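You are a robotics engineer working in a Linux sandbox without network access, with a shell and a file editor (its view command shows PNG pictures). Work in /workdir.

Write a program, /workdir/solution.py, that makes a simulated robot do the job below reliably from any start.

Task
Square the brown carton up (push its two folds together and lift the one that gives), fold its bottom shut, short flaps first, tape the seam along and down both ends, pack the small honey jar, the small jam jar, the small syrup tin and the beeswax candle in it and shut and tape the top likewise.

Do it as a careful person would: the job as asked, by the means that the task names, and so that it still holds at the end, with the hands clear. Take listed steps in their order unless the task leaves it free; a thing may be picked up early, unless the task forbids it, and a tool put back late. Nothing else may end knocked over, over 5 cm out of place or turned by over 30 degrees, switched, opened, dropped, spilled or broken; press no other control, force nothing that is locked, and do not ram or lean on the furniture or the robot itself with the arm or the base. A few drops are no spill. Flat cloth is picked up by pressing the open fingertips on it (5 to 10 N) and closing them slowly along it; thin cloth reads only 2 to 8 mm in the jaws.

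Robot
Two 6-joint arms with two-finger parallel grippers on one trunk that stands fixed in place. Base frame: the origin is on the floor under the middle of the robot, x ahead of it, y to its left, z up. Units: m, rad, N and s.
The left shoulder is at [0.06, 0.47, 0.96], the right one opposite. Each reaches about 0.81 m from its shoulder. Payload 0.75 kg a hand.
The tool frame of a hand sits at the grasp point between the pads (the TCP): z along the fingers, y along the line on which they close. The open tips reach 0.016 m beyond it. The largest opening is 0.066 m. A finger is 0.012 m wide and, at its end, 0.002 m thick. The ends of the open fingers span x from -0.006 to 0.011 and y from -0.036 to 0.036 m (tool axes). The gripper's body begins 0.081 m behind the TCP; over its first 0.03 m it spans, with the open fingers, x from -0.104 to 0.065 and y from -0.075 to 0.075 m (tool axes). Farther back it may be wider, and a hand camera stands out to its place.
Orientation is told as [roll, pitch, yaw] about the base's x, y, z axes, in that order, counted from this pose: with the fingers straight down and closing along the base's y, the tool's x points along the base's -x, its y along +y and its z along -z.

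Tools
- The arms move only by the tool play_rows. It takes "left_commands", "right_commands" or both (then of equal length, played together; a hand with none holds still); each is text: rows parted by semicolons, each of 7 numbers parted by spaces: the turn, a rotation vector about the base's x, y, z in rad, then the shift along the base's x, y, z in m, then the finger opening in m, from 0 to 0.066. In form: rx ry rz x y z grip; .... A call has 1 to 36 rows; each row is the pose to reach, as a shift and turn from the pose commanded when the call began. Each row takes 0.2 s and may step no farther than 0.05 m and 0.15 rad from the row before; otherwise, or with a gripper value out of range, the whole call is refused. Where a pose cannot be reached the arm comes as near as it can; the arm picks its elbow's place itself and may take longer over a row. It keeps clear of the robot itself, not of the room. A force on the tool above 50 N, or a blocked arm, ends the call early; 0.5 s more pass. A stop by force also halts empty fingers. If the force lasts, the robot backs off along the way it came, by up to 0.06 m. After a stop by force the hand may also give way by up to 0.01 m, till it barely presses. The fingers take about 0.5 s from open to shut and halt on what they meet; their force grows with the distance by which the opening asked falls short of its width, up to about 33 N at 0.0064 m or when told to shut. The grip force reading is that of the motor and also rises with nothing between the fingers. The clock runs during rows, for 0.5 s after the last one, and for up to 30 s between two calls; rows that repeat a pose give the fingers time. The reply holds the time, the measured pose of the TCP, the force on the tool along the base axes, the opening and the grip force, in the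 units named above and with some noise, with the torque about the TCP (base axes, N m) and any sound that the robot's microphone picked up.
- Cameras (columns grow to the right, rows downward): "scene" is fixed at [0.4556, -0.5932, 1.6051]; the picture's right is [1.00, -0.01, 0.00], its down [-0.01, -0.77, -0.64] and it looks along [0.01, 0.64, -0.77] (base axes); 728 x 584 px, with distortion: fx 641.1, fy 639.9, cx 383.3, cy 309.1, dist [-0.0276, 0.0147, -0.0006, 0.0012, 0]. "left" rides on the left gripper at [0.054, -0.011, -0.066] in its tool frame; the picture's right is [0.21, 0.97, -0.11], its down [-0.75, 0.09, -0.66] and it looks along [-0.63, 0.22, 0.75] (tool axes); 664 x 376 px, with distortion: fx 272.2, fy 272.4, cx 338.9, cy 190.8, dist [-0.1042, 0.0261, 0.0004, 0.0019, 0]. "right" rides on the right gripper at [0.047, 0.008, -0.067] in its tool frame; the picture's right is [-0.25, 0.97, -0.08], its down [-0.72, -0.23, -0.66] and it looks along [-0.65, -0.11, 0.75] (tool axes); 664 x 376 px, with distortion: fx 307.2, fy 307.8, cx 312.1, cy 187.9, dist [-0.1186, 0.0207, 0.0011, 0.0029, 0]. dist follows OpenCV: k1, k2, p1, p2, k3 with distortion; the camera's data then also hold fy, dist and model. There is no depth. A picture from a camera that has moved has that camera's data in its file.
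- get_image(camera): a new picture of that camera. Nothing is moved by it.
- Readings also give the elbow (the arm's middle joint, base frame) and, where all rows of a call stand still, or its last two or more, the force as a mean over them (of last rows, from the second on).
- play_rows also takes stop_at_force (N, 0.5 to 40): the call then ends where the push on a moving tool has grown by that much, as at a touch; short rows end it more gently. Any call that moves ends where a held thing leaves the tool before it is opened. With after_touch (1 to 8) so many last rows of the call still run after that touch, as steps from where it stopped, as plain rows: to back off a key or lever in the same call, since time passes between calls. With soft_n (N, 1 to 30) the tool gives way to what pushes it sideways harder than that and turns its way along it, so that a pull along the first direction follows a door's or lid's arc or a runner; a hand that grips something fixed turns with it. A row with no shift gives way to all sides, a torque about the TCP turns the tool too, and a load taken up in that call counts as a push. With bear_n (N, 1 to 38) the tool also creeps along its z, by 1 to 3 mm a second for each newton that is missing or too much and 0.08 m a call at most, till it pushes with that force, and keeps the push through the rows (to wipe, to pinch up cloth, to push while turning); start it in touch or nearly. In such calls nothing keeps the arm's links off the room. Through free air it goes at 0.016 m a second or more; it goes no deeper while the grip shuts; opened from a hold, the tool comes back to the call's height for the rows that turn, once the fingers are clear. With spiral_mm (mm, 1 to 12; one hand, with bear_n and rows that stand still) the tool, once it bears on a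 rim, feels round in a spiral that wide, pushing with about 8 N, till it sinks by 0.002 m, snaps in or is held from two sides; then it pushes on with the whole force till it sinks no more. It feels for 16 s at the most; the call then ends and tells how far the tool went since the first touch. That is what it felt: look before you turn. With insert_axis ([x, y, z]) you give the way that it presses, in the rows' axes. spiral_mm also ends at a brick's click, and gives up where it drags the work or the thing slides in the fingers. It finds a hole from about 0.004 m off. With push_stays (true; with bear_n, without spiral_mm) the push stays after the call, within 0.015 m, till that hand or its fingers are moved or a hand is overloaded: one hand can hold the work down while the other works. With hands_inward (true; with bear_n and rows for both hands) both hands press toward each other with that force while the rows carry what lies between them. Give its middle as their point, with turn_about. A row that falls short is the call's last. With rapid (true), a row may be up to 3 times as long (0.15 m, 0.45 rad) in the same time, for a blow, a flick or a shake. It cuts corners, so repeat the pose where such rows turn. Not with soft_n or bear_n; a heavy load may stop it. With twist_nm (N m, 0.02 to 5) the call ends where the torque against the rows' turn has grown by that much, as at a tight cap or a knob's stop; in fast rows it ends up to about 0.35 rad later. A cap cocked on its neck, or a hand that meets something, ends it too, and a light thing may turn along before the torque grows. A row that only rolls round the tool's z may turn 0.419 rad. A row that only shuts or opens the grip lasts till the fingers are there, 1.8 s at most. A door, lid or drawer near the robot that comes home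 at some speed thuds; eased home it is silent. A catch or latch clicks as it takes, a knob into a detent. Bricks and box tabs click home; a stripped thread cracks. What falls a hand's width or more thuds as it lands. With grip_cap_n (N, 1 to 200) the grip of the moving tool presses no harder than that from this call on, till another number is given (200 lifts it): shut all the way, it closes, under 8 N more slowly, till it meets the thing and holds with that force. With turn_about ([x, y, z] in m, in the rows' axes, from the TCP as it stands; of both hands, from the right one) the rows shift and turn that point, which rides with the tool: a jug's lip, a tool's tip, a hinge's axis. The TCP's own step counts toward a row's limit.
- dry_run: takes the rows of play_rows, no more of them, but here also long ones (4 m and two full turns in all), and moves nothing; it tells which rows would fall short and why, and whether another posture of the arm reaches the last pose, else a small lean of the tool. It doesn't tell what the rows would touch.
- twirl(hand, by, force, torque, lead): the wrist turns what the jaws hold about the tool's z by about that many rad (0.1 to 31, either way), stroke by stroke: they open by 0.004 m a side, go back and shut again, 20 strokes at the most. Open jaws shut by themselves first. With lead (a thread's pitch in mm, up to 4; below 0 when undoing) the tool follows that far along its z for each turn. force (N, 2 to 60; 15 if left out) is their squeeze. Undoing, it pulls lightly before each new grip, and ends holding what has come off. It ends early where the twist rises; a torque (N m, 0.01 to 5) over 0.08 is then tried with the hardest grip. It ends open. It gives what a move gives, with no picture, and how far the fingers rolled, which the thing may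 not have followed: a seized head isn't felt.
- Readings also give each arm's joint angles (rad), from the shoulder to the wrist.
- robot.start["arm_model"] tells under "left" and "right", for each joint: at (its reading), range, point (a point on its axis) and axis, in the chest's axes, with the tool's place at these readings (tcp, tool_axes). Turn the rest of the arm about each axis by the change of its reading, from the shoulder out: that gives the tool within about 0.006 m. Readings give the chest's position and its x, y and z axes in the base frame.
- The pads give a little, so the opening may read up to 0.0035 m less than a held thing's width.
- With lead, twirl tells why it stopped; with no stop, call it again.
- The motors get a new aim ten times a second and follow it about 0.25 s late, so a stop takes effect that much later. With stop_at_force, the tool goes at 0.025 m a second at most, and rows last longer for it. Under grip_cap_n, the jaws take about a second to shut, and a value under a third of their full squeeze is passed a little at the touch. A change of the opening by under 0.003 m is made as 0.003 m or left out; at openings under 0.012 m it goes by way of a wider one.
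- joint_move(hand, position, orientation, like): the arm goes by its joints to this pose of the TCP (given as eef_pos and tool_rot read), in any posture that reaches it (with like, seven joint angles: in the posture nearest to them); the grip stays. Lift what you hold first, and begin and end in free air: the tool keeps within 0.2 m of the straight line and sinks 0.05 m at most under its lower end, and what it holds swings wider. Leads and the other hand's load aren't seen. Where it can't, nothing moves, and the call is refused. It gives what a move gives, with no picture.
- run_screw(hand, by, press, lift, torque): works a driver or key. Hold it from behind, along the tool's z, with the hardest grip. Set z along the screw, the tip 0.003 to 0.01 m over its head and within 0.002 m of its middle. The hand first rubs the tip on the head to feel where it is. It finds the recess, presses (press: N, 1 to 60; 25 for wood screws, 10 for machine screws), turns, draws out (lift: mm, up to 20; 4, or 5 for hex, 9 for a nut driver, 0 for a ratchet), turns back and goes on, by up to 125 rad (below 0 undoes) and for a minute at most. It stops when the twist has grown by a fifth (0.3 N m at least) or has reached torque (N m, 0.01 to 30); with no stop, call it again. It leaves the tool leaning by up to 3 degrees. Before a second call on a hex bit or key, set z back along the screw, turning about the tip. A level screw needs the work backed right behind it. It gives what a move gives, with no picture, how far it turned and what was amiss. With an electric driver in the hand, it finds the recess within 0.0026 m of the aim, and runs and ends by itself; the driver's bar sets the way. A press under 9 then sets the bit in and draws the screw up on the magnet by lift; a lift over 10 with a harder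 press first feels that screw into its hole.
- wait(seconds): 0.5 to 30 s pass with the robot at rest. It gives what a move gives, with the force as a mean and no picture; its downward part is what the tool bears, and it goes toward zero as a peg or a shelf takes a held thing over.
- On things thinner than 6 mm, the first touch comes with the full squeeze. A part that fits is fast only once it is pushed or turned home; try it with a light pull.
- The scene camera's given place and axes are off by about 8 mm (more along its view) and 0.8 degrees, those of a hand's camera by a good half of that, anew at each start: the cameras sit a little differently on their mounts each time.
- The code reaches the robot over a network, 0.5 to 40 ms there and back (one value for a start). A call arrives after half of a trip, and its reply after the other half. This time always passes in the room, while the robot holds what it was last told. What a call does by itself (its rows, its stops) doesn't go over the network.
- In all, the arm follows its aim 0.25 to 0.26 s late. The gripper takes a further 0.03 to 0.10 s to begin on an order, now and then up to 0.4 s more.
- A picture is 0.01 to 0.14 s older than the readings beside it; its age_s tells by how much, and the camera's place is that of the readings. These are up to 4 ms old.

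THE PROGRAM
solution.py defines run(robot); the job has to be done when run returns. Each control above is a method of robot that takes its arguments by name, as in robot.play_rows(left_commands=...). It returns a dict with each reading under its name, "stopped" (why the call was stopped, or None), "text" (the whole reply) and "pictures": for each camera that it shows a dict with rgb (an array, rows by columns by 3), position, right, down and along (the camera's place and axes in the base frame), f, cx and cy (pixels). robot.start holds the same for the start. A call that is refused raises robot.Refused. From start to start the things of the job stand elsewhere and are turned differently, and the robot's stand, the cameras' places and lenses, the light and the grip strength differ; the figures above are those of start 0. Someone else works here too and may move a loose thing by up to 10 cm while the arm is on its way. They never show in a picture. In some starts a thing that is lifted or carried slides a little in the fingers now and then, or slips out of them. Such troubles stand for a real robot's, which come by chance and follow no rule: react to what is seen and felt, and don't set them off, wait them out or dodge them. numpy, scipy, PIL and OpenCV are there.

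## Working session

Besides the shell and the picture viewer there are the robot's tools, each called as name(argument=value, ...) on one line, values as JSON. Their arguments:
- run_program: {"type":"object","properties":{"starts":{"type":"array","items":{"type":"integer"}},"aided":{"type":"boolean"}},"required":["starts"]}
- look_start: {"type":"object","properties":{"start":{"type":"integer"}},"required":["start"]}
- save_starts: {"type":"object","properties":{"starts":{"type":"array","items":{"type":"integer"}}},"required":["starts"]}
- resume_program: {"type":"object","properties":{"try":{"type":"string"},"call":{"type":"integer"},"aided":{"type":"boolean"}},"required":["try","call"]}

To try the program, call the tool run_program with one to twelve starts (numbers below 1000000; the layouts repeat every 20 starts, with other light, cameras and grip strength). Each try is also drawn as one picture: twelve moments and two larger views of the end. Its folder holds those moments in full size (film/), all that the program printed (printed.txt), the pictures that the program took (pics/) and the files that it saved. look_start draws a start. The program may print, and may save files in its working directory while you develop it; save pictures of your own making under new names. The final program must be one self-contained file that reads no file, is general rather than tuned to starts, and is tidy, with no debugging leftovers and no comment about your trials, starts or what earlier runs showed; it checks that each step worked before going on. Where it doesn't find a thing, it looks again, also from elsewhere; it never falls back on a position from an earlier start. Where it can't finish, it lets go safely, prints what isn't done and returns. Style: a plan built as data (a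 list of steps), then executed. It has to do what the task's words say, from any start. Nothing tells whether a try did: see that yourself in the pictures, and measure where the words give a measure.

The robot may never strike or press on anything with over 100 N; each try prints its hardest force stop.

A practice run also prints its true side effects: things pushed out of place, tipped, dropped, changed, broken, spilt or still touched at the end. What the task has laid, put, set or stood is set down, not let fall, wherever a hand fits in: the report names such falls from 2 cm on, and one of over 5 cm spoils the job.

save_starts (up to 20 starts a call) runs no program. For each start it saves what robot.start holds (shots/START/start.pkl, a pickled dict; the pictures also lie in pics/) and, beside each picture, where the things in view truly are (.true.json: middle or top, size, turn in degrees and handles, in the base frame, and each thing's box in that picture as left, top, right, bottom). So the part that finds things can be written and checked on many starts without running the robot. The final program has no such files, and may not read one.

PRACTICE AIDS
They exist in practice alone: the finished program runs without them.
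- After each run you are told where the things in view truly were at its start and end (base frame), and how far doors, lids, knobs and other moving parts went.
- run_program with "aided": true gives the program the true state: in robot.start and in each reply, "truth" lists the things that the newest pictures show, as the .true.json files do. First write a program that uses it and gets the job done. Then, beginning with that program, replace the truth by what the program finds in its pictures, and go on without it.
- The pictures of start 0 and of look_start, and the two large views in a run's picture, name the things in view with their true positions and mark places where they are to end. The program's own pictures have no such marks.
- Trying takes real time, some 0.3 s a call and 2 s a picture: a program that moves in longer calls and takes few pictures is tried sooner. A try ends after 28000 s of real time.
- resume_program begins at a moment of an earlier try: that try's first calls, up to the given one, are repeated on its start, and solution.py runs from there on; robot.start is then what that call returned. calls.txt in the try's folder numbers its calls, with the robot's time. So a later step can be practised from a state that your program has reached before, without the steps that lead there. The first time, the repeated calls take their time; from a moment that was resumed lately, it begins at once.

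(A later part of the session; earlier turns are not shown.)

View /workdir/runs/159_start994/film.png

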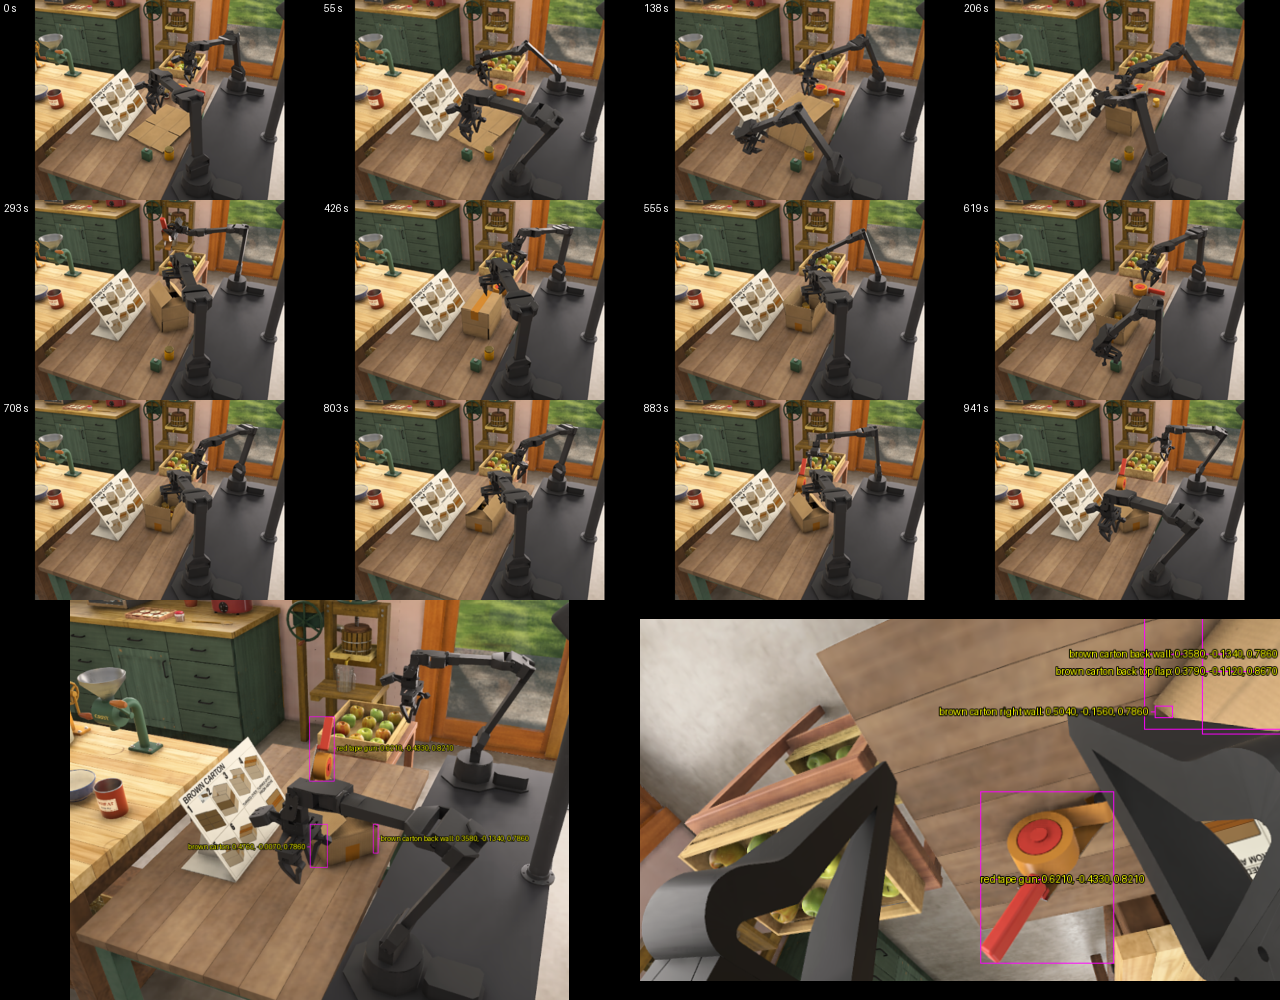

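View /workdir/runs/159_start993/film.png

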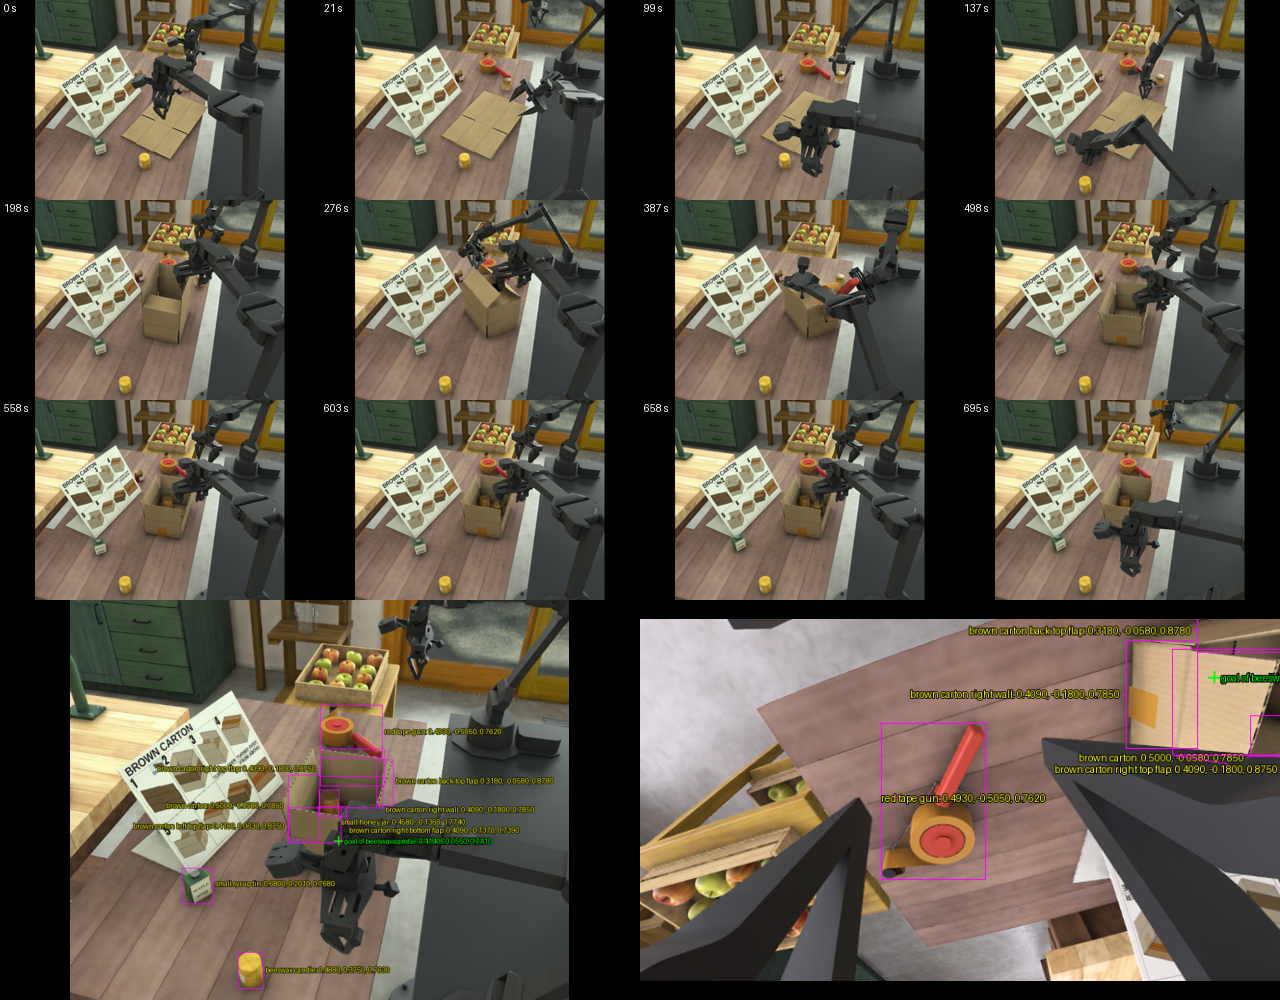

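```bash
cd /workdir/dev; mkdir -p old/v159; cp p?_*.py old/v159/
cat p6_work.py
```

```text
# ---------------------------------------------------------------- the worker

# Places from which the left hand looks (x, y, z, azimuth, tilt, roll); the right hand's are their mirror images.
HIGH_LOOKS = ((0.26, 0.33, 1.03, 0, 0, 0), (0.40, 0.30, 1.03, 0, 0, 0), (0.53, 0.32, 1.04, 0, 5, 0),
              (0.54, 0.50, 1.04, 0, 10, 0), (0.42, 0.56, 1.03, 0, 0, 0), (0.30, 0.44, 1.03, 20, 10, 0),
              (0.25, 0.57, 1.05, 20, 0, 0))
LOW_LOOKS = ((0.27, 0.07, 0.95, 10, 45, 135), (0.40, 0.18, 0.94, -50, 30, 90), (0.53, 0.15, 0.94, -90, 30, 90),
             (0.47, 0.19, 0.93, -130, 60, -90), (0.33, 0.17, 0.93, -90, 60, -90), (0.41, 0.07, 0.93, -90, 45, -135),
             (0.39, -0.02, 0.94, -30, 15, -90))
REST = (0.28, 0.44, 1.03, 0, 0, 0)
# Where a hand's camera sits, roughly, from the fingertips.
EYE = vec(0.048, 0, -0.083)


def mirrored(arm, x, y, z, azimuth, tilt, roll):
    return Pose((x, y * arm.side, z), aim(azimuth * arm.side, tilt, roll * arm.side))


def backed(pose, distance):
    return pose + pose.R[:, 2] * -distance


def variants(*options):
    """All combinations of the options, those that stray least from each one's first value coming first."""
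    picks = sorted(itertools.product(*(range(len(values)) for values in options)), key=norm)
    return [tuple(values[i] for values, i in zip(options, pick)) for pick in picks]


def opening_for(width):
    return min(width + 0.022, OPEN)


class Worker(Body):
    """The robot together with what it knows of the table."""

    def __init__(self, robot):
        super().__init__(robot)
        self.cameras = {arm: Camera(arm.name, arm) for arm in self.arms}
        self.cameras["scene"] = Camera("scene")
        self.items, self.gun, self.leaflet = make_things()
        self.flat = Thing("flat carton", [], [Part((0.274, 0.41), 0, 0.013, 0, -0.085)])
        self.carton = None
        self.table = Solid(Pose((0.6, 0, TABLE_GUESS - 0.4)), (0.4, 0.8, 0.4))
        self.level, self.spots = TABLE_GUESS, None
        self.held, self.attempt = {}, 0

    def other(self, arm):
        return self.right if arm is self.left else self.left

    def look(self, *eyes):
        cameras = [self.cameras[eye] for eye in eyes if eye in self.cameras]
        return [View(camera, self.robot.get_image(camera=camera.name)["pictures"][camera.name]) for camera in cameras]

    def obstacles(self, *but):
        things = (*self.items, self.gun, self.leaflet, self.flat, self.carton)
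        return ([STAND] + [self.table] * (self.table not in but)
                + [solid for thing in things if thing and thing not in but for solid in thing.solids()])

    def take(self, reply):
        super().take(reply)
        for arm in self.emptied():
            raise Trouble(f"the {self.held[arm][0].name} has left the fingers")

    def emptied(self):
        """The hands that have lost what they held."""
        return [arm for arm, (_, _, width) in self.held.items() if arm.width < width / 2]

    def way_to(self, arm, pose, opening):
        other = self.other(arm)
        solids = self.obstacles() + [Balls(arm_balls(other, other.q, other.width))]
        task = arm, arm.joints(pose, arm.q_sent), arm.width if arm in self.held else opening, solids
        return route(*task) or route(*task, 0.01, [*ring(0.04, 0.03, count=4), *ring(0.06, 0.2, count=4)])

    def travel(self, arm, pose, opening=None):
        """Brings one hand to the pose through free air."""
        opening = arm.grip if opening is None else opening
        way = self.way_to(arm, pose, opening)
        if way is None:
            raise Trouble(f"the {arm.name} hand finds no free way")
        path = [opening] * 2 * (opening < arm.grip) + [(arm.place(q), opening) for q in way]
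        pace = 0.55 if arm in self.held else 1
        self.go({arm: path + path[-1:]}, by_joints=True, step=0.045 * pace, turn=0.14 * pace)
        if arm.adrift:
            self.swing(arm, pose, arm.q_sent)

    def look_at(self, arm, target, distance, azimuth, pitch):
        """Brings the hand's camera to see the target between the open fingertips, and takes a picture."""
        solids = self.obstacles()
        for steeper, more in itertools.product((0, 10, 20, 30), (0, 15, -15, 30, -30)):
            turned = aim(azimuth + more * arm.side, 62 - pitch - steeper)
            pose = Pose(target, turned) @ Pose(vec(0.47, 0, -0.88) * (distance - 0.095))
            if (ease(arm, pose) > 0.05 and gap(arm_balls(arm, arm.joints(pose), OPEN), solids) > 0.02
                    and self.way_to(arm, pose, OPEN)):
                self.travel(arm, pose, OPEN); note('easiest', 'look', steeper, more)
                break
        else: note('easiest', 'look', 'none')
        return self.look(arm)

    def survey(self):
        """Looks the table over, calibrates arms and cameras on the flat carton and finds everything."""
        elsewhere = self.attempt * vec(-0.015, 0.02, 0.01, -6, 0, 0)
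        for arm in self.arms:
            self.swing(arm, mirrored(arm, *HIGH_LOOKS[0]))
        views, self.flat.place = [], None
        for number, place in enumerate(HIGH_LOOKS + elsewhere):
            self.go({arm: [(mirrored(arm, *place), OPEN)] * 2 for arm in self.arms}, by_joints=True, step=0.045, turn=0.14)
            views += self.look(*self.arms, *["scene"] * (number % 3 == 0))
        learn_casts(views)
        votes = Votes(views, self.level)
        locate(self.leaflet, votes, votes.grid[..., 0] > 0.5)
        for arm in self.arms:
            for place in (*LOW_LOOKS + elsewhere, REST):
                pose = mirrored(arm, *place)
                if ease(arm, pose) > 0 and gap(hand_balls(pose, OPEN), self.obstacles()) > 0.04:
                    self.travel(arm, pose)
                    views += self.look(arm)
        learn_casts(views)
        edges = self.find_flat(views, 600, list(self.cameras.values()))
        if not any(len(points) >= 55 and not view.camera.arm for view, (points, _, _) in zip(views, edges)):
            self.cameras.pop("scene", None)
            views = [view for view in views if view.camera.arm]
        self.level = self.flat.place[2]
        votes = Votes(views, self.level)
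        self.table, self.spots = find_table(votes, self.flat.frame)
        self.find([self.leaflet], votes)
        votes = Votes(views, self.level, self.leaflet.solids())
        if not (self.find([self.gun], votes) and self.find(self.items, votes)):
            raise Trouble("not all things are to be seen")

    def find_flat(self, views, least, cameras=()):
        """Places the flat carton by at least so many points on its outline, and returns those of each view."""
        score, place = rough_flat(views)
        if score < 0.15:
            raise Trouble("the flat carton is not to be seen")
        place[2] = self.level
        edges, misses = fit_flat(views, place, cameras); note("flat %.2f %d %.2f" % (score, len(misses), np.median(np.abs(misses))))
        if len(misses) < least or np.median(np.abs(misses)) > 0.4 + 0.3 * (not cameras):
            raise Trouble("the pictures disagree about the flat carton")
        self.flat.place = place
        return edges

    def find(self, things, votes):
        """Places the things so that together they fit the pictures best; tells whether all are to be seen."""
        free = (votes.clear_of(self.obstacles(self.table, self.flat, *things), 0.015)
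                & (self.table.distance(votes.grid - Z * 0.1) < 0))

        def share_out(order):
            allowed, total, shares = free, 0, {}
            for thing in order:
                shares[thing] = allowed
                score, place = votes.search(thing, allowed)
                allowed = allowed & (np.linalg.norm(votes.grid - place[:3], axis=-1) > 0.038)
                total += score
            return total, shares

        _, shares = max(map(share_out, itertools.permutations(things)), key=lambda result: result[0])
        return all([locate(thing, votes, allowed) for thing, allowed in shares.items()])

    def find_again(self, thing, views, radius):
        """Looks for the thing round where it was last known; of the yaws at which it looks alike, it keeps the nearest."""
        reach = radius + max(np.abs(points[:, :2]).max() for _, _, points in thing.probes)
        screens = self.leaflet.solids() + (self.carton.solids() if self.carton else [])
        known, period = thing.place, rad(thing.yaws.stop)
        is_there = self.find([thing], Votes(views, self.level, screens, known[:2] - reach, known[:2] + reach))
        if len(thing.postures) < 2:
            thing.place[3] += period * round((known[3] - thing.place[3]) / period)
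        return is_there

    # ------------------------------------------------------------ planning moves

    def sweep(self, arm, path, near=RELAXED):
        """How much slack the joints keep along the path, and the balls that the arm sweeps."""
        pose, q, opening, slack, balls = None, None, arm.grip, 1.0, []
        for point in path:
            end, opening = waypoint(point, pose, opening)
            count = 1 + int(pose is not None and max(norm(end.p - pose.p) / 0.025, norm(logr(end.R @ pose.R.T)) / 0.2))
            for share in np.arange(1, count + 1) / count:
                between = pose.blend(end, share) if pose else end
                last, q = q, arm.joints(between, near)
                slack = min(slack, ease(arm, between, near), 1 - np.abs(q - last).max() if pose else 1)
                balls.append(arm_balls(arm, q, opening))
            if slack < 0:
                break
            pose = end
        return slack, np.vstack(balls)

    def easiest(self, arm, make, choices, solids=(), near=RELAXED):
        """Of the choices, the one for which the arm follows make(*choice) best; of equally good ones, the first."""
        def cost(choice):
            slack, balls = self.sweep(arm, make(*choice), near)
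            nearest = gap(balls[balls[:, 3] > 0.017], solids)
            if slack < 0.02 or nearest < -0.004:
                return math.inf
            return self.toll(balls) + 8 * max(0, 0.2 - slack) + 100 * max(0, 0.01 - nearest)

        total, choice = min(((cost(choice) + number / len(choices) / 2, choice) for number, choice in enumerate(choices)), default=(math.inf, None))
        if total == math.inf:
            raise Trouble(f"the {arm.name} hand finds no way to do it")
        note("easiest", make.__name__, choice, "%.1f" % total)
        return choice

    def in_the_way(self, balls):
        return [thing for thing in (*self.items, self.gun) if gap(balls, thing.solids()) < 0.008]

    def toll(self, balls):
        """What it costs to have these balls swept: things to move first, and nearness to what stays."""
        nearest = gap(balls, [STAND] + self.leaflet.solids())
        if nearest < 0.003:
            return math.inf
        return max(0, 0.02 - nearest) * 100 + sum(3 if thing is self.gun else 0.1 for thing in self.in_the_way(balls))

    # ------------------------------------------------------------ picking and placing

    def stance_cost(self, arm, pose, opening, solids):
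        """How awkward it is to bring the hand to this pose along its fingers."""
        slack = min(ease(arm, pose), ease(arm, backed(pose, 0.08)))
        if slack < 0.05:
            return math.inf
        balls = np.vstack([arm_balls(arm, arm.joints(backed(pose, back)), opening) for back in (0, 0.02, 0.05)])
        nearest = gap(balls, solids)
        if nearest < -0.002:
            return math.inf
        return max(0, 0.012 - nearest) * 80 + max(0, 0.4 - slack) + max(0, arm.strain(arm.joints(pose)) - 7.5) * 0.5

    def grasps(self, thing):
        """The ways to take the thing where it stands, the best first: (cost, arm, grip, width)."""
        solids = self.obstacles(thing, self.table)
        ways = [(cost + self.stance_cost(arm, thing.frame @ grip, opening_for(width), solids), arm, grip, width)
                for arm in self.arms for grip, width, cost in thing.grips()]
        return sorted((way for way in ways if way[0] < math.inf), key=lambda way: way[0])

    def pick(self, thing, choose):
        """Takes the thing in the way that choose() gives as (arm, grip, width, ...), having looked at it once more."""
        for _ in range(6):
            choice = choose()
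            arm, grip, width = choice[:3]
            opening, expected = opening_for(width), thing.frame @ grip
            vantages = [expected @ vantage for vantage in thing.vantages if ease(arm, expected @ vantage) > 0.04]
            self.travel(arm, max(vantages, key=lambda vantage: min((vantage @ EYE)[2] - self.level, 0.115)), opening)
            if not self.find_again(thing, self.look(arm, "scene"), 0.08):
                self.seek(thing, arm)
                continue
            grip = min((grip for grip, _, _ in thing.grips()), key=lambda grip: norm((thing.frame @ grip).R - expected.R))
            pose = thing.frame @ grip
            if (norm(pose.p - expected.p) > 0.025
                    or self.stance_cost(arm, pose, opening, self.obstacles(thing, self.table)) == math.inf):
                continue
            self.travel(arm, backed(pose, 0.05))
            self.settle({arm: backed(pose, 0.05)}, 0.003, 1)
            self.go({arm: [backed(arm.goal, -0.05)] * 2 + [0.0] * 4}, step=0.015)
            if abs(arm.width - width + 0.001) < 0.007:
                break
            self.go({arm: [opening] * 3 + [backed(pose, 0.08)]}, step=0.015)
        else:
            raise Trouble(f"the fingers do not get hold of the {thing.name}")
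        hand = thing.frame.inv() @ arm.pose
        askew = 0 if thing.is_round else (heading(hand.R[:, 1]) + 45) % 90 - 45
        closing = hand.R[:, 1]
        held = Pose(hand.p + closing * (closing @ (grip.p - hand.p)), spin(Z, -askew) @ hand.R).inv()
        self.held[arm], thing.place = (thing, held, width), None
        if not thing.home or (apart(thing.home, pose @ held) > 0.03 and not thing.is_astray):
            thing.home = pose @ held
        arm.bulk, arm.load = carried(thing.balls, held), (thing.weight, TIP @ held @ thing.balls[:, :3].mean(axis=0))
        self.heave(arm)
        return choice

    def heave(self, arm):
        """Lifts the hand a little. Where the stretched arm proves too weak for that, it draws the thing in over the table."""
        def room(pose):
            return min(gap(arm_balls(arm, arm.joints(pose), arm.width), self.obstacles(self.table)), 0.008)

        pose, bearable = arm.pose, math.inf
        for _ in range(8):
            self.go({arm: [pose + Z * 0.03]})
            if arm.pose.p[2] < pose.p[2] + 0.018:
                bearable = max(arm.strain(arm.q) - 1, 8.3)
            if arm.strain(arm.q) < bearable:
                return
            inward = unit((arm.shoulder - pose.p) * (1, 1, 0)) * 0.02
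            pose = max((pose + spin(Z, turn) @ inward for turn in (0, 30, -30, 60, -60, 90, -90)), key=room)

    def put(self, arm, frame):
        """Lowers the held thing from above the frame till it stands, which it does sooner if it has slid in the fingers."""
        thing, held, _ = self.held[arm]
        above = frame @ held.inv() + Z * 0.018
        self.go({arm: [above] * 2}, step=0.012)
        self.settle({arm: above}, 0.003, 1)
        start, end = arm.goal, arm.pressing(arm.goal + Z * -0.018, Z * -(thing.weight + 2))
        for share in (0.3, 0.6, 1):
            if arm.force[2] < 15:
                self.go({arm: [start.blend(end, share)] * 2}, step=0.005)
        note("put", thing.name, ints(((arm.pose @ held).p - frame.p) * 1000))
        if (arm.pose @ held).p[2] > frame.p[2] + 0.025:
            raise Trouble(f"something is under the {thing.name}")
        if frame.R[2, 2] > 0.5:
            thing.posture, thing.postures = UPRIGHT, ()
        foot = arm.pose @ held @ thing.posture.inv()
        thing.place, thing.is_astray = np.r_[foot.p[:2], frame.p[2] - thing.posture.p[2], rad(heading(foot.R[:, 0]))], False
        self.empty(arm)

    def release(self, arm):
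        self.go({arm: [(arm.pose, min(arm.width + 0.011, OPEN))] * 3 + [arm.pose + Z * 0.05]}, step=0.012)

    def empty(self, arm):
        del self.held[arm]
        arm.bulk, arm.load = arm.bulk[:0], (0.0, np.zeros(3))

    def seek(self, thing, arm, has_fallen=False):
        """Looks for a thing that has left its place, from more and more places."""
        if has_fallen or thing.is_lying:
            thing.postures = thing.landings
        views = self.look("scene")
        places = sorted(HIGH_LOOKS, key=lambda place: norm(mirrored(arm, *place).p - thing.place[:3]))
        for count, place in enumerate(places):
            self.travel(arm, mirrored(arm, *place), OPEN)
            views += self.look(arm)
            if count and self.find_again(thing, views, 0.06 + 0.04 * count) and (not thing.postures or self.examine(thing, arm)):
                return
        raise Trouble(f"the {thing.name} is not to be seen")

    def examine(self, item, arm):
        """Looks down on a fallen item from several sides to learn its posture; tells whether it is there."""
        target, views = item.place[:3] + Z * 0.025, []
        for turn, pitch in ((0, 88), (45, 68), (0, 64), (-45, 68)):
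            views += self.look_at(arm, target, 0.27, heading(target - arm.shoulder) + turn, pitch)
        if not self.find_again(item, views, 0.03):
            return False
        item.postures = [item.posture] * int(item.is_lying)
        return True

    def free_frames(self, thing, posture, wanted):
        """Frames for the thing on the table that leave the wanted balls free, the best first."""
        groups, options = (self.obstacles(thing, self.table), [Balls(wanted[wanted[:, 2] - wanted[:, 3] < self.level + 0.1])]), []
        for turn in range(-180, 180, 30) if thing.is_lying else range(-90, 91, 30):
            turned = Pose(R=spin(Z, turn + deg(thing.place[3]))) @ posture
            points = self.spots[:, None] + turned @ thing.balls[:, :3]
            room, spare = (np.min([solid.distance(points.reshape(-1, 3)).reshape(points.shape[:2]) - thing.balls[:, 3] for solid in group], axis=(0, 2))
                           for group in groups)
            way = np.linalg.norm(self.spots - thing.place[:3], axis=1)
            costs = way + abs(turn) / 1000 + 5 * (0.04 - room).clip(0) + 3 * (0.04 - spare).clip(0)
            options += [(costs[i], turned + self.spots[i]) for i in np.flatnonzero((room > 0.015) & (spare > 0.022))]
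        return [frame for _, frame in sorted(options, key=lambda option: option[0])]

    def parking(self, thing, wanted):
        """A grasp, and a free frame that it reaches. A lying thing is stood up, or else laid within reach of a grip that can stand it up."""
        solids, grasps = self.obstacles(thing, self.table), self.grasps(thing)
        for posture, next_grips in [(UPRIGHT, ())] + [(thing.posture, thing.grips()[0][:1])] * thing.is_lying:
            fitting = [(arm, grip, width) for _, arm, grip, width in grasps if suits_table(posture @ grip)][:8]
            for frame, (arm, grip, width) in itertools.product(self.free_frames(thing, posture, wanted), fitting):
                if (norm(((frame @ grip).p - arm.shoulder)[:2]) < 0.62
                        and all(self.stance_cost(arm, frame @ hold, opening_for(width), solids) < 0.3 for hold in (grip, *next_grips))):
                    return arm, grip, width, frame
        raise Trouble(f"there is no room to set the {thing.name} aside")

    def set_aside(self, thing, wanted):
        for _ in range(3):
            arm, _, _, frame = self.pick(thing, lambda: self.parking(thing, wanted))
            self.set_down(arm, frame)
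            if not thing.is_lying:
                break

    def set_down(self, arm, frame):
        self.travel(arm, frame @ self.held[arm][1].inv() + Z * 0.025)
        self.put(arm, frame)
        self.release(arm)
```

```bash
cd /workdir/dev; cat p3_things.py
```

```text
# ---------------------------------------------------------------- loose things

def colour_classes(tones):
    redness, yellowness, light = np.moveaxis(tones, -1, 0)
    return {"red": redness - 0.5 * yellowness > 0.5,
            "yellow": (redness + yellowness + 0.6 * light.clip(0) > 0.95) & (yellowness > redness) & (redness > 0),
            "green": (redness < -0.13) & (yellowness > 0.05),
            "white": greyness(tones) & (light > 0.15)}


def ring(radius, height, x=0.0, y=0.0, count=12):
    angles = np.arange(count) * 2 * np.pi / count
    return np.column_stack([x + radius * np.cos(angles), y + radius * np.sin(angles), np.full(count, height)])


def stroke(start, end, count=8):
    return np.linspace(start, end, count)


class Solid:
    """A box; with a radius, grown by that much round its upright edges."""

    def __init__(self, pose, half, radius=0.0):
        self.pose, self.half, self.radius = pose, np.array(half, float), radius

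    def distance(self, points):
        x, y, z = np.moveaxis(np.abs((points - self.pose.p) @ self.pose.R) - self.half, -1, 0)
        return self.corner(self.corner(x, y) - self.radius, z)

    def hides(self, points, eye):
        """Whether the lines from the eye to the points pass through its box."""
        start, ways = self.pose.inv() @ eye, (points - eye) @ self.pose.R + 1e-9
        ends = np.stack([(self.half - start) / ways, (-self.half - start) / ways])
        enter, leave = ends.min(axis=0).max(axis=-1), ends.max(axis=0).min(axis=-1)
        return (0 < enter) & (enter < leave) & (leave < 1 - 0.003 / np.linalg.norm(ways, axis=-1))

    @staticmethod
    def corner(a, b):
        return np.where((a > 0) & (b > 0), np.hypot(a, b), np.maximum(a, b))


def in_sight(points, eye, solids):
    return ~np.any([solid.hides(points, eye) for solid in solids], axis=0)


class Part:
    """An upright part of a thing: a box of size (length, width), or a cylinder of size (diameter,)."""

    def __init__(self, size, low, high, x=0.0, y=0.0, shows=True):
        self.size, self.low, self.high, self.middle, self.shows = size, low, high, vec(x, y, 0), shows
        if len(size) == 1:
            self.corners = ring(size[0] * 0.503, 0, x, y, 28)
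        else:
            ends = self.middle + vec(*size, 0) / 2 * [(1, 1, 0), (-1, 1, 0), (-1, -1, 0), (1, -1, 0), (1, 1, 0)]
            self.corners = np.vstack([stroke(a, b, round(norm(b - a) / 0.006) + 1)[1:] for a, b in zip(ends, ends[1:])])

    def solid(self, frame):
        pose, height = frame @ Pose(self.middle + Z * (self.low + self.high) / 2), self.high - self.low
        if len(self.size) == 1:
            return Solid(pose, (0, 0, height / 2), self.size[0] / 2)
        return Solid(pose, vec(*self.size, height) / 2)

    def outline(self, eye):
        """Points on the edges that show from the eye, each with the ways along the edge and out from it."""
        along = np.roll(self.corners, -1, axis=0) - self.corners
        middles = self.corners + along / 2
        along /= np.linalg.norm(along, axis=1, keepdims=True)
        out = np.cross(along, Z)
        facing = np.sum((eye - middles) * out, axis=1) > 0
        rows = [np.hstack([middles + Z * self.high, along, out])[facing | (eye[2] > self.high)],
                np.hstack([middles + Z * self.low, along, out])[facing | (eye[2] < self.low)]]
        for i in np.flatnonzero(facing != np.roll(facing, 1)):
            rows += [np.r_[self.corners[i] + Z * z, Z, out[i]] for z in np.arange(self.low + 0.004, self.high - 0.002, 0.006)]
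        return np.vstack(rows)


UPRIGHT = Pose()
FINE_CELL = 0.002


class Thing:
    """Something that stands on the table. Probes (colour, weight, points) find it; its parts' edges place it exactly."""

    least_score, is_astray = 0.6, False
    # How it rests, the ways in which it can come to rest after a fall, and those of them that have to be reckoned with.
    posture, landings, postures = UPRIGHT, (), ()

    def __init__(self, name, probes, parts=(), yaws=range(1), rim=None):
        self.name, self.probes, self.parts, self.yaws, self.rim = name, probes, parts, yaws, rim
        self.place = self.home = None

    @property
    def frame(self):
        return table_frame(self.place) @ self.posture

    @property
    def is_lying(self):
        return bool(self.posture.R[2, 2] < 0.5)

    def solids(self):
        return [] if self.place is None else [part.solid(self.frame) for part in self.parts]


class Leaflet(Thing):
    """The leaning board; its place is the middle of its lower edge."""

    def solids(self):
        if self.place is None:
            return []
        return [Solid(self.frame @ Pose(R=spin(Y, 36)) @ Pose((0.05, 0, 0.165)), (0.05, 0.22, 0.165))]


class Item(Thing):
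    """Something to pack. Its first part is its body; the rim is that of the part which shows most from above."""

    weight, vantages = 1.3, [Pose(R=spin(Y, steeper)) @ Pose(Z * -0.08) for steeper in (0, 20, 30, 10)]

    def __init__(self, name, colour, top_weight, parts, yaws=range(1), rim=0):
        probes = [(colour, 0.4, ring(0.018, 0.03)), (colour, top_weight, ring(0.014, 0.062)), (colour, -0.3, ring(0.045, 0.03))]
        super().__init__(name, probes, parts, yaws, parts[rim])
        size, self.height = parts[0].size, parts[-1].high
        self.is_round, self.least_score = len(size) == 1, 0.48 if top_weight < 0 else 0.66
        self.balls = vec(*((side * (size[0] - size[-1]) * 0.6, 0, z, size[-1] / 2)
                           for side in (-1, 1) for z in (size[-1] / 2, self.height - size[-1] / 2)))
        if not self.is_round:
            self.landings = [UPRIGHT] + [Pose((-parts[0].high / 2, 0, side / 2), spin(Y, 90) @ spin(Z, turn)) for side, turn in zip(size, (0, 90))]
            self.patch = Thing(name, [(colour, 1.0, ring(0.014, 0.03)), (colour, -1.0, ring(0.06, 0.03)),
                                      ("white", 0.8, ring(0.014, 0.03)), ("white", -0.8, ring(0.06, 0.03))])

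    def search(self, votes, allowed):
        return search_postures(self, votes, allowed)

    def grips(self):
        """Ways to hold it: the fingertips' pose in its frame, its width there, and a cost."""
        tips, tilts = (TIP + Z * -0.007, (42, 54, 66, 90, 110, 130)) if self.is_lying else (TIP, (5, 15, 22, 30, 42, 54, 66))
        grips = [(Pose(Z * (self.rim.high - 0.01), aim(turn, tilt, roll)) @ tips, self.parts[0].size[0 if turn % 180 else -1],
                  abs(tilt - 15) / 100 + roll / 1000 + 0.1 * (turn % 180 and not self.is_round))
                 for turn in range(0, 360, 15 if self.is_round else 90) for tilt in tilts for roll in (0, 180)]
        return [grip for grip in grips if suits_table(self.posture @ grip[0])]


class Gun(Thing):
    """The tape gun; x runs from the handle to the nose, z is up as it lies."""

    weight, is_round = 4.4, False
    handle, tail = vec(-0.05, -0.0168, 0.029), vec(-0.105, -0.0168, 0.029)
    roller, plate = vec(0.1415, -0.0505, 0.029), vec(0.1, -0.03, 0)
    balls = vec(*((x, -0.0168, 0.029, 0.018) for x in np.linspace(-0.14, -0.04, 5)), *np.c_[ring(0.027, 0.029, 0.037, 0.0095, 6), [0.03] * 6],
                (0.105, -0.03, 0.029, 0.029), (0.1415, -0.0505, 0.015, 0.014), (0.1415, -0.0505, 0.042, 0.014))

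    def __init__(self):
        super().__init__(
            "tape gun",
            [("red", 0.35, ring(0.026, 0.055, 0.037, 0.0095)), ("yellow", 0.3, ring(0.045, 0.055, 0.037, 0.0095)),
             ("red", 0.35, stroke((-0.145, -0.0168, 0.03), (-0.04, -0.0168, 0.03)))],
            [Part((0.12, 0.022), 0.013, 0.045, -0.0935, -0.0168), Part((0.106,), 0.005, 0.053, 0.037, 0.0095),
             Part((0.073,), 0.053, 0.054, 0.037, 0.0095), Part((0.075, 0.07), 0, 0.056, 0.116, -0.03, shows=False)],
            range(0, 360, 5))
        underside = Thing(self.name, [("red", 0.5, stroke((-0.145, 0.0168, 0.03), (-0.075, 0.0168, 0.03))),
                                      ("yellow", 0.5, ring(0.045, 0.055, 0.037, -0.0095, 24)[15:22]),
                                      ("red", -0.4, stroke((-0.04, 0.02, 0.055), (0.06, 0.02, 0.055)))], yaws=self.yaws)
        self.landings = {UPRIGHT: self, Pose(Z * 0.058, spin(X, 180)): underside}

    @property
    def vantages(self):
        return [Pose(vec(tilt / 700, 0, -0.08) * (1 + self.is_lying), spin(Y, tilt)) for tilt in (28, 21, 14, 0)]

    def search(self, votes, allowed):
        return max(((*votes.search(self.landings[posture], allowed), posture) for posture in self.postures), key=lambda found: found[0])

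    def grips(self):
        """Jaws that stand askew turn it as they shut, which is the less welcome once it has been used."""
        return [(Pose(self.tail if self.is_lying else self.handle, self.posture.R @ aim(turn, 0, 180)) @ TIP, 0.022,
                 abs(turn) / (5 if self.home else 20)) for turn in (0, 6, -6, 11, -11)]

    def rolling(self, y, z, lean):
        """Its frame, nose down, when the roller's axis is at (y, z) and the handle leads along y by the lean."""
        return Pose((0, y, z), spin(-X, lean) @ np.column_stack([-Z, -Y, -X])) @ Pose(-self.roller)

    def laying(self, frame, height):
        """The hand's way down from this height that lays the hanging gun at the frame. It trails the nose, which would jam if pushed."""
        return [frame @ Pose(self.tail + vec(0.32 * (1 - math.sin(angle)), 0, (height - self.tail[2]) * math.cos(angle)), aim(0, tilt)) @ TIP
                for angle, tilt in zip(np.radians((0, 15, 30, 50, 70)), (30, 25, 20, 10, 0))]

    def sagged(self, degrees):
        return Pose(self.handle, spin(Y, degrees)) @ Pose(-self.handle)


def make_things():
    honey = Item("honey jar", "yellow", -0.3, [Part((0.052,), 0.001, 0.054), Part((0.049,), 0.060, 0.068)], rim=1)
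    jam = Item("jam jar", "red", -0.3, [Part((0.052,), 0.001, 0.048), Part((0.049,), 0.054, 0.062)], rim=1)
    tin = Item("syrup tin", "green", 0.2, [Part((0.052, 0.036), 0.001, 0.062), Part((0.02,), 0.066, 0.071)], range(0, 180, 10))
    candle = Item("candle", "yellow", 0.2, [Part((0.0448,), 0.001, 0.055)])
    leaflet = Leaflet("leaflet", [("white", 1.0, stroke((0.015, -0.2, 0.01), (0.015, 0.2, 0.01), 40)),
                                  ("white", -1.0, stroke((-0.012, -0.2, 0.0), (-0.012, 0.2, 0.0), 40)),
                                  ("white", -0.3, stroke((0.01, -0.225, 0.01), (0.01, 0.225, 0.01), 2))], yaws=range(-60, 61, 3))
    return (honey, jam, tin, candle), Gun(), leaflet


class Votes:
    """Maps of the table that tell, for a height over it, what the views agree on there."""

    CELL = 0.003

    def __init__(self, views, level, screens=(), low=(0.14, -0.78), high=(0.92, 0.78)):
        self.views, self.screens, self.maps = views, list(screens), {}
        self.grid = lattice(*(np.arange(a, b, self.CELL) for a, b in zip(low, high)), [level])[:, :, 0]
        self.open = [in_sight(self.grid + Z * 0.045, view.pose.p, screens) for view in views]

    def layer(self, height):
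        """The share of each colour, and under "edge" the way that edges run, as a complex number of twice their angle."""
        if height not in self.maps:
            sums, seen = {}, 0
            for view, is_open in zip(self.views, self.open):
                pixels = view.project((self.grid + Z * height).astype(np.float32))
                (ux, vx), (uy, vy) = (np.moveaxis(np.gradient(pixels, axis=axis), -1, 0) for axis in (0, 1))
                weight = np.sqrt(np.abs(ux * vy - uy * vx)).clip(0, 2) / 2 * view.shows(pixels) * is_open
                colours = contrasts(view.colours(pixels))
                slope = np.gradient(colours, axis=0) + 1j * np.gradient(colours, axis=1)
                found = dict(colour_classes(view.tones(pixels)),
                             edge=np.sum(slope ** 2, axis=2) / (np.sum(np.abs(slope) ** 2, axis=2) + 0.01))
                sums = {name: sums.get(name, 0) + weight * value for name, value in found.items()}
                seen = seen + weight
            self.maps[height] = {name: np.pad(value / np.maximum(seen, 0.5 + len(self.views) / 10), 80) for name, value in sums.items()}
        return self.maps[height]

    def clear_of(self, solids, margin):
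        return np.all([solid.distance(self.grid + Z * 0.03) > margin for solid in solids], axis=0)

    def gather(self, name, points, factors):
        votes, (rows, columns) = self.layer(points[0, 2])[name], self.grid.shape[:2]
        shifts = np.round(points[:, :2] / self.CELL).astype(int) + 80
        return sum(votes[i:i + rows, j:j + columns] * factor for (i, j), factor in zip(shifts, factors)).real / len(points)

    def scores(self, thing):
        """For each cell, how well the thing fits there, and at which yaw."""
        if thing not in self.maps:
            best, yaws = np.full(self.grid.shape[:2], -1.0), np.zeros(self.grid.shape[:2])
            for yaw in thing.yaws:
                turn = spin(Z, yaw).T
                score = sum(self.gather(colour, points @ turn, itertools.repeat(weight)) for colour, weight, points in thing.probes)
                if thing.rim:
                    points, _, out = np.hsplit(thing.rim.outline(Z)[:len(thing.rim.corners)], 3)
                    score = score + self.gather("edge", points @ turn, (out @ turn @ (1, -1j, 0)) ** 2)
                yaws[score > best] = rad(yaw)
                best = np.maximum(best, score)
            self.maps[thing] = best, yaws
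        return self.maps[thing]

    def search(self, thing, allowed=True):
        scores, yaws = self.scores(thing)
        scores = np.where(allowed, scores, -1)
        cell = np.unravel_index(scores.argmax(), scores.shape)
        return scores[cell], np.r_[self.grid[cell], yaws[cell]]

    def views_of(self, place):
        """The views that show the place largest."""
        views = [view for view in self.views if view.holds(view.project(place[:3] + Z * 0.03))]
        return sorted(views, key=lambda view: norm(view.pose.p - place[:3]) / view.focus[0])[:8]


def contrasts(colours):
    """Colours on a scale on which a change of hue counts for more than one of brightness."""
    roots = np.sqrt(colours)
    return roots - 0.6 * roots.mean(axis=-1, keepdims=True)


def strongest_edges(view, points, along, out, reach):
    """For each edge point: the sharpest change of colour across it within reach, the step across, and the change."""
    pixels, normals = across(view, points, along, out)
    span = reach * view.focus[0] / np.linalg.norm(points - view.pose.p, axis=1) + 2
    offsets = np.arange(-math.ceil(span.max()) - 1, math.ceil(span.max()) + 1.1, 0.5)
    colours = contrasts(view.colours(pixels[:, None] + offsets[:, None] * normals[:, None]))
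    change = np.linalg.norm(colours[:, 4:] - colours[:, :-4], axis=2)
    offsets = offsets[2:-2]
    best = (change * np.exp(-0.5 * (offsets / span[:, None]) ** 2) * (np.abs(offsets) <= span[:, None])).argmax(axis=1)
    found = pixels + offsets[best, None] * normals
    return found, normals, span, change[np.arange(len(best)), best] * view.shows(pixels) * view.shows(found)


def thing_edges(view, thing, frame, reach):
    rows = np.vstack([part.outline(frame.inv() @ view.pose.p) for part in thing.parts if part.shows])
    points, along, out = np.hsplit(rows, 3)
    found, normals, span, change = strongest_edges(view, frame @ points, along @ frame.R.T, out @ frame.R.T, reach)
    good = change > 0.5
    return points[good], found[good], (normals / (1 + span / 2)[:, None])[good]


def refine(thing, views, place, reaches):
    """Fits the place to the thing's edges."""
    def misses():
        frame = table_frame(place) @ thing.posture
        return np.concatenate([np.sum((view.project(frame @ points, pose) - found) * weights, axis=1)
                               for view, pose, (points, found, weights) in zip(views, poses, edges)])

    poses, expected = [view.pose for view in views], place.copy()
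    for reach in reaches:
        edges = [thing_edges(view, thing, table_frame(place) @ thing.posture, reach) for view in views]
        adjust([(place, expected, vec(0.02, 0.02, 0.0005, 0.5 if len(thing.yaws) > 1 or thing.is_lying else 1e-4))], misses)


def shadow(thing, frame, eye):
    """The cells round the origin on which the thing at this frame throws its shadow from the eye."""
    cells = np.zeros((81, 81), np.float32)
    for part in thing.parts:
        rays = frame @ np.vstack([part.corners + Z * part.low, part.corners + Z * part.high]) - eye
        corners = (eye - rays * eye[2] / rays[:, 2:])[:, 1::-1] / FINE_CELL + 40.5
        cv2.fillConvexPoly(cells, cv2.convexHull(corners.astype(np.int32)), 1)
    return cells


def search_postures(item, votes, allowed):
    """Tries the item's postures at all yaws round the best patch of its colours, against what looks colder than the table.

    Returns the share of its shape that does so at best, and that place and posture.
    """
    share, spot = votes.search(item.patch, allowed); note_patch(share)
    middle, sights, best = spot[:3] + Z * 0.025, [], (0, 0, spot, UPRIGHT)
    cells = lattice(*[np.arange(-55, 56) * FINE_CELL] * 2, [0])[:, :, 0]
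    for view in votes.views_of(spot):
        pixels, eye = view.project(middle + cells), view.pose.p
        seen = view.holds(pixels) & view.shows(pixels) & in_sight(2 * (middle + cells) - eye, eye, votes.screens)
        if share > 0.25 and seen[55, 55]:
            tones = view.tones(pixels)
            warmth = tones @ (1, 0.25, 0)
            is_cold = (warmth < 0.55 * np.percentile(warmth[seen], 65)) | greyness(tones)
            sights.append((eye - middle, np.float32([seen & is_cold, seen]))); note_mask(sights)
    for posture, yaw in itertools.product(item.postures, range(0, 360, 10)) if sights else ():
        frame = Pose(Z * -0.025, spin(Z, yaw)) @ posture
        filled, area = np.sum([[cv2.matchTemplate(mask, shadow(item, frame, eye), cv2.TM_CCORR) for mask in masks] for eye, masks in sights], axis=0)
        cell = np.unravel_index(np.argmax(filled - area / 2), area.shape)
        found = filled[cell] - area[cell] / 2, filled[cell] / max(area[cell], 400), np.r_[spot[:3] + cells[40:, 40:][cell], rad(yaw)], posture; note_found(found)
        best = max(best, found, key=lambda result: result[0])
    return best[1:]


def locate(thing, votes, allowed=True):
    """Finds the thing in the votes' views; tells whether it is there."""
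    score, place, posture = thing.search(votes, allowed) if thing.postures else (*votes.search(thing, allowed), UPRIGHT); note_score(thing, score)
    if score >= thing.least_score:
        thing.place, thing.posture = place, posture
        if thing.parts:
            refine(thing, votes.views_of(place), place, (0.004, 0.002, 0.001))
    return score >= thing.least_score


def bare_table(votes, flat):
    """Where the views agree on bare table top, in the tone that it has round the flat carton, or on card."""
    rim = flat @ (ring(1, 0, count=60) * (0.2, 0.28, 0) - Y * 0.085)
    samples = np.vstack([view.tones(pixels[view.holds(pixels)]) for view in votes.views for pixels in [view.project(rim)]])
    wood = np.median(samples[~greyness(samples)], axis=0)
    bare, seen = 0, 0
    for view in votes.views:
        pixels = view.project(votes.grid)
        tones = view.tones(pixels)
        other = np.any(list(colour_classes(tones).values()), axis=0) | greyness(tones)
        strength = tones[..., :2] @ wood[:2] / (wood[:2] @ wood[:2])
        alike = ((np.linalg.norm(tones[..., :2] - strength[..., None] * wood[:2], axis=-1) < 0.05)
                 & (strength > 0.55) & (strength < 1.35) & (np.abs(tones[..., 2] - wood[2]) < 0.55))
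        alike |= cardness(tones) > 0.5
        bare = bare + (view.shows(pixels) & alike)
        seen = seen + (view.shows(pixels) & (alike | ~other))
    return (bare >= 3) & (bare > 0.6 * seen)


def best_run(values):
    """First and last index of the stretch with the greatest sum."""
    sums = np.r_[0, np.cumsum(values)]
    end = np.argmax(sums - np.minimum.accumulate(sums))
    return np.argmin(sums[:end + 1]), end - 1


def find_table(votes, flat):
    """The table as the rectangle that holds most bare top and least else, and the spots on it that are surely table."""
    bare = bare_table(votes, flat)
    gains, points = np.where(bare[::2, ::2], 1.0, -0.7).ravel(), votes.grid[::2, ::2].reshape(-1, 3) - flat.p
    best = (0, None)
    for yaw in range(-44, 45):
        cells = np.round((points @ spin(Z, yaw))[:, :2] / 0.01).astype(int) + 150
        limits = np.array([(140, 160), (130, 160)])
        for axis in (1, 0, 1, 0):
            band = (cells[:, 1 - axis] >= limits[1 - axis, 0]) & (cells[:, 1 - axis] <= limits[1 - axis, 1])
            profile = np.bincount(cells[band, axis], gains[band])
            limits[axis] = best_run(profile - 1e-6)
        gain = profile[limits[0, 0]:limits[0, 1] + 1].sum()
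        if gain > best[0]:
            middle = flat.p + spin(Z, yaw) @ vec(*(limits.mean(axis=1) - 150) * 0.01, -0.4)
            best = (gain, Solid(Pose(middle, spin(Z, yaw)), (*(np.ptp(limits, axis=1) + 1) * 0.005, 0.4)))
    sure = (cv2.blur(bare.astype(float), (31, 31)) > 0.7) & (best[1].distance(votes.grid - Z * 0.1) < -0.055)
    return best[1], votes.grid[::5, ::5][sure[::5, ::5]]
```

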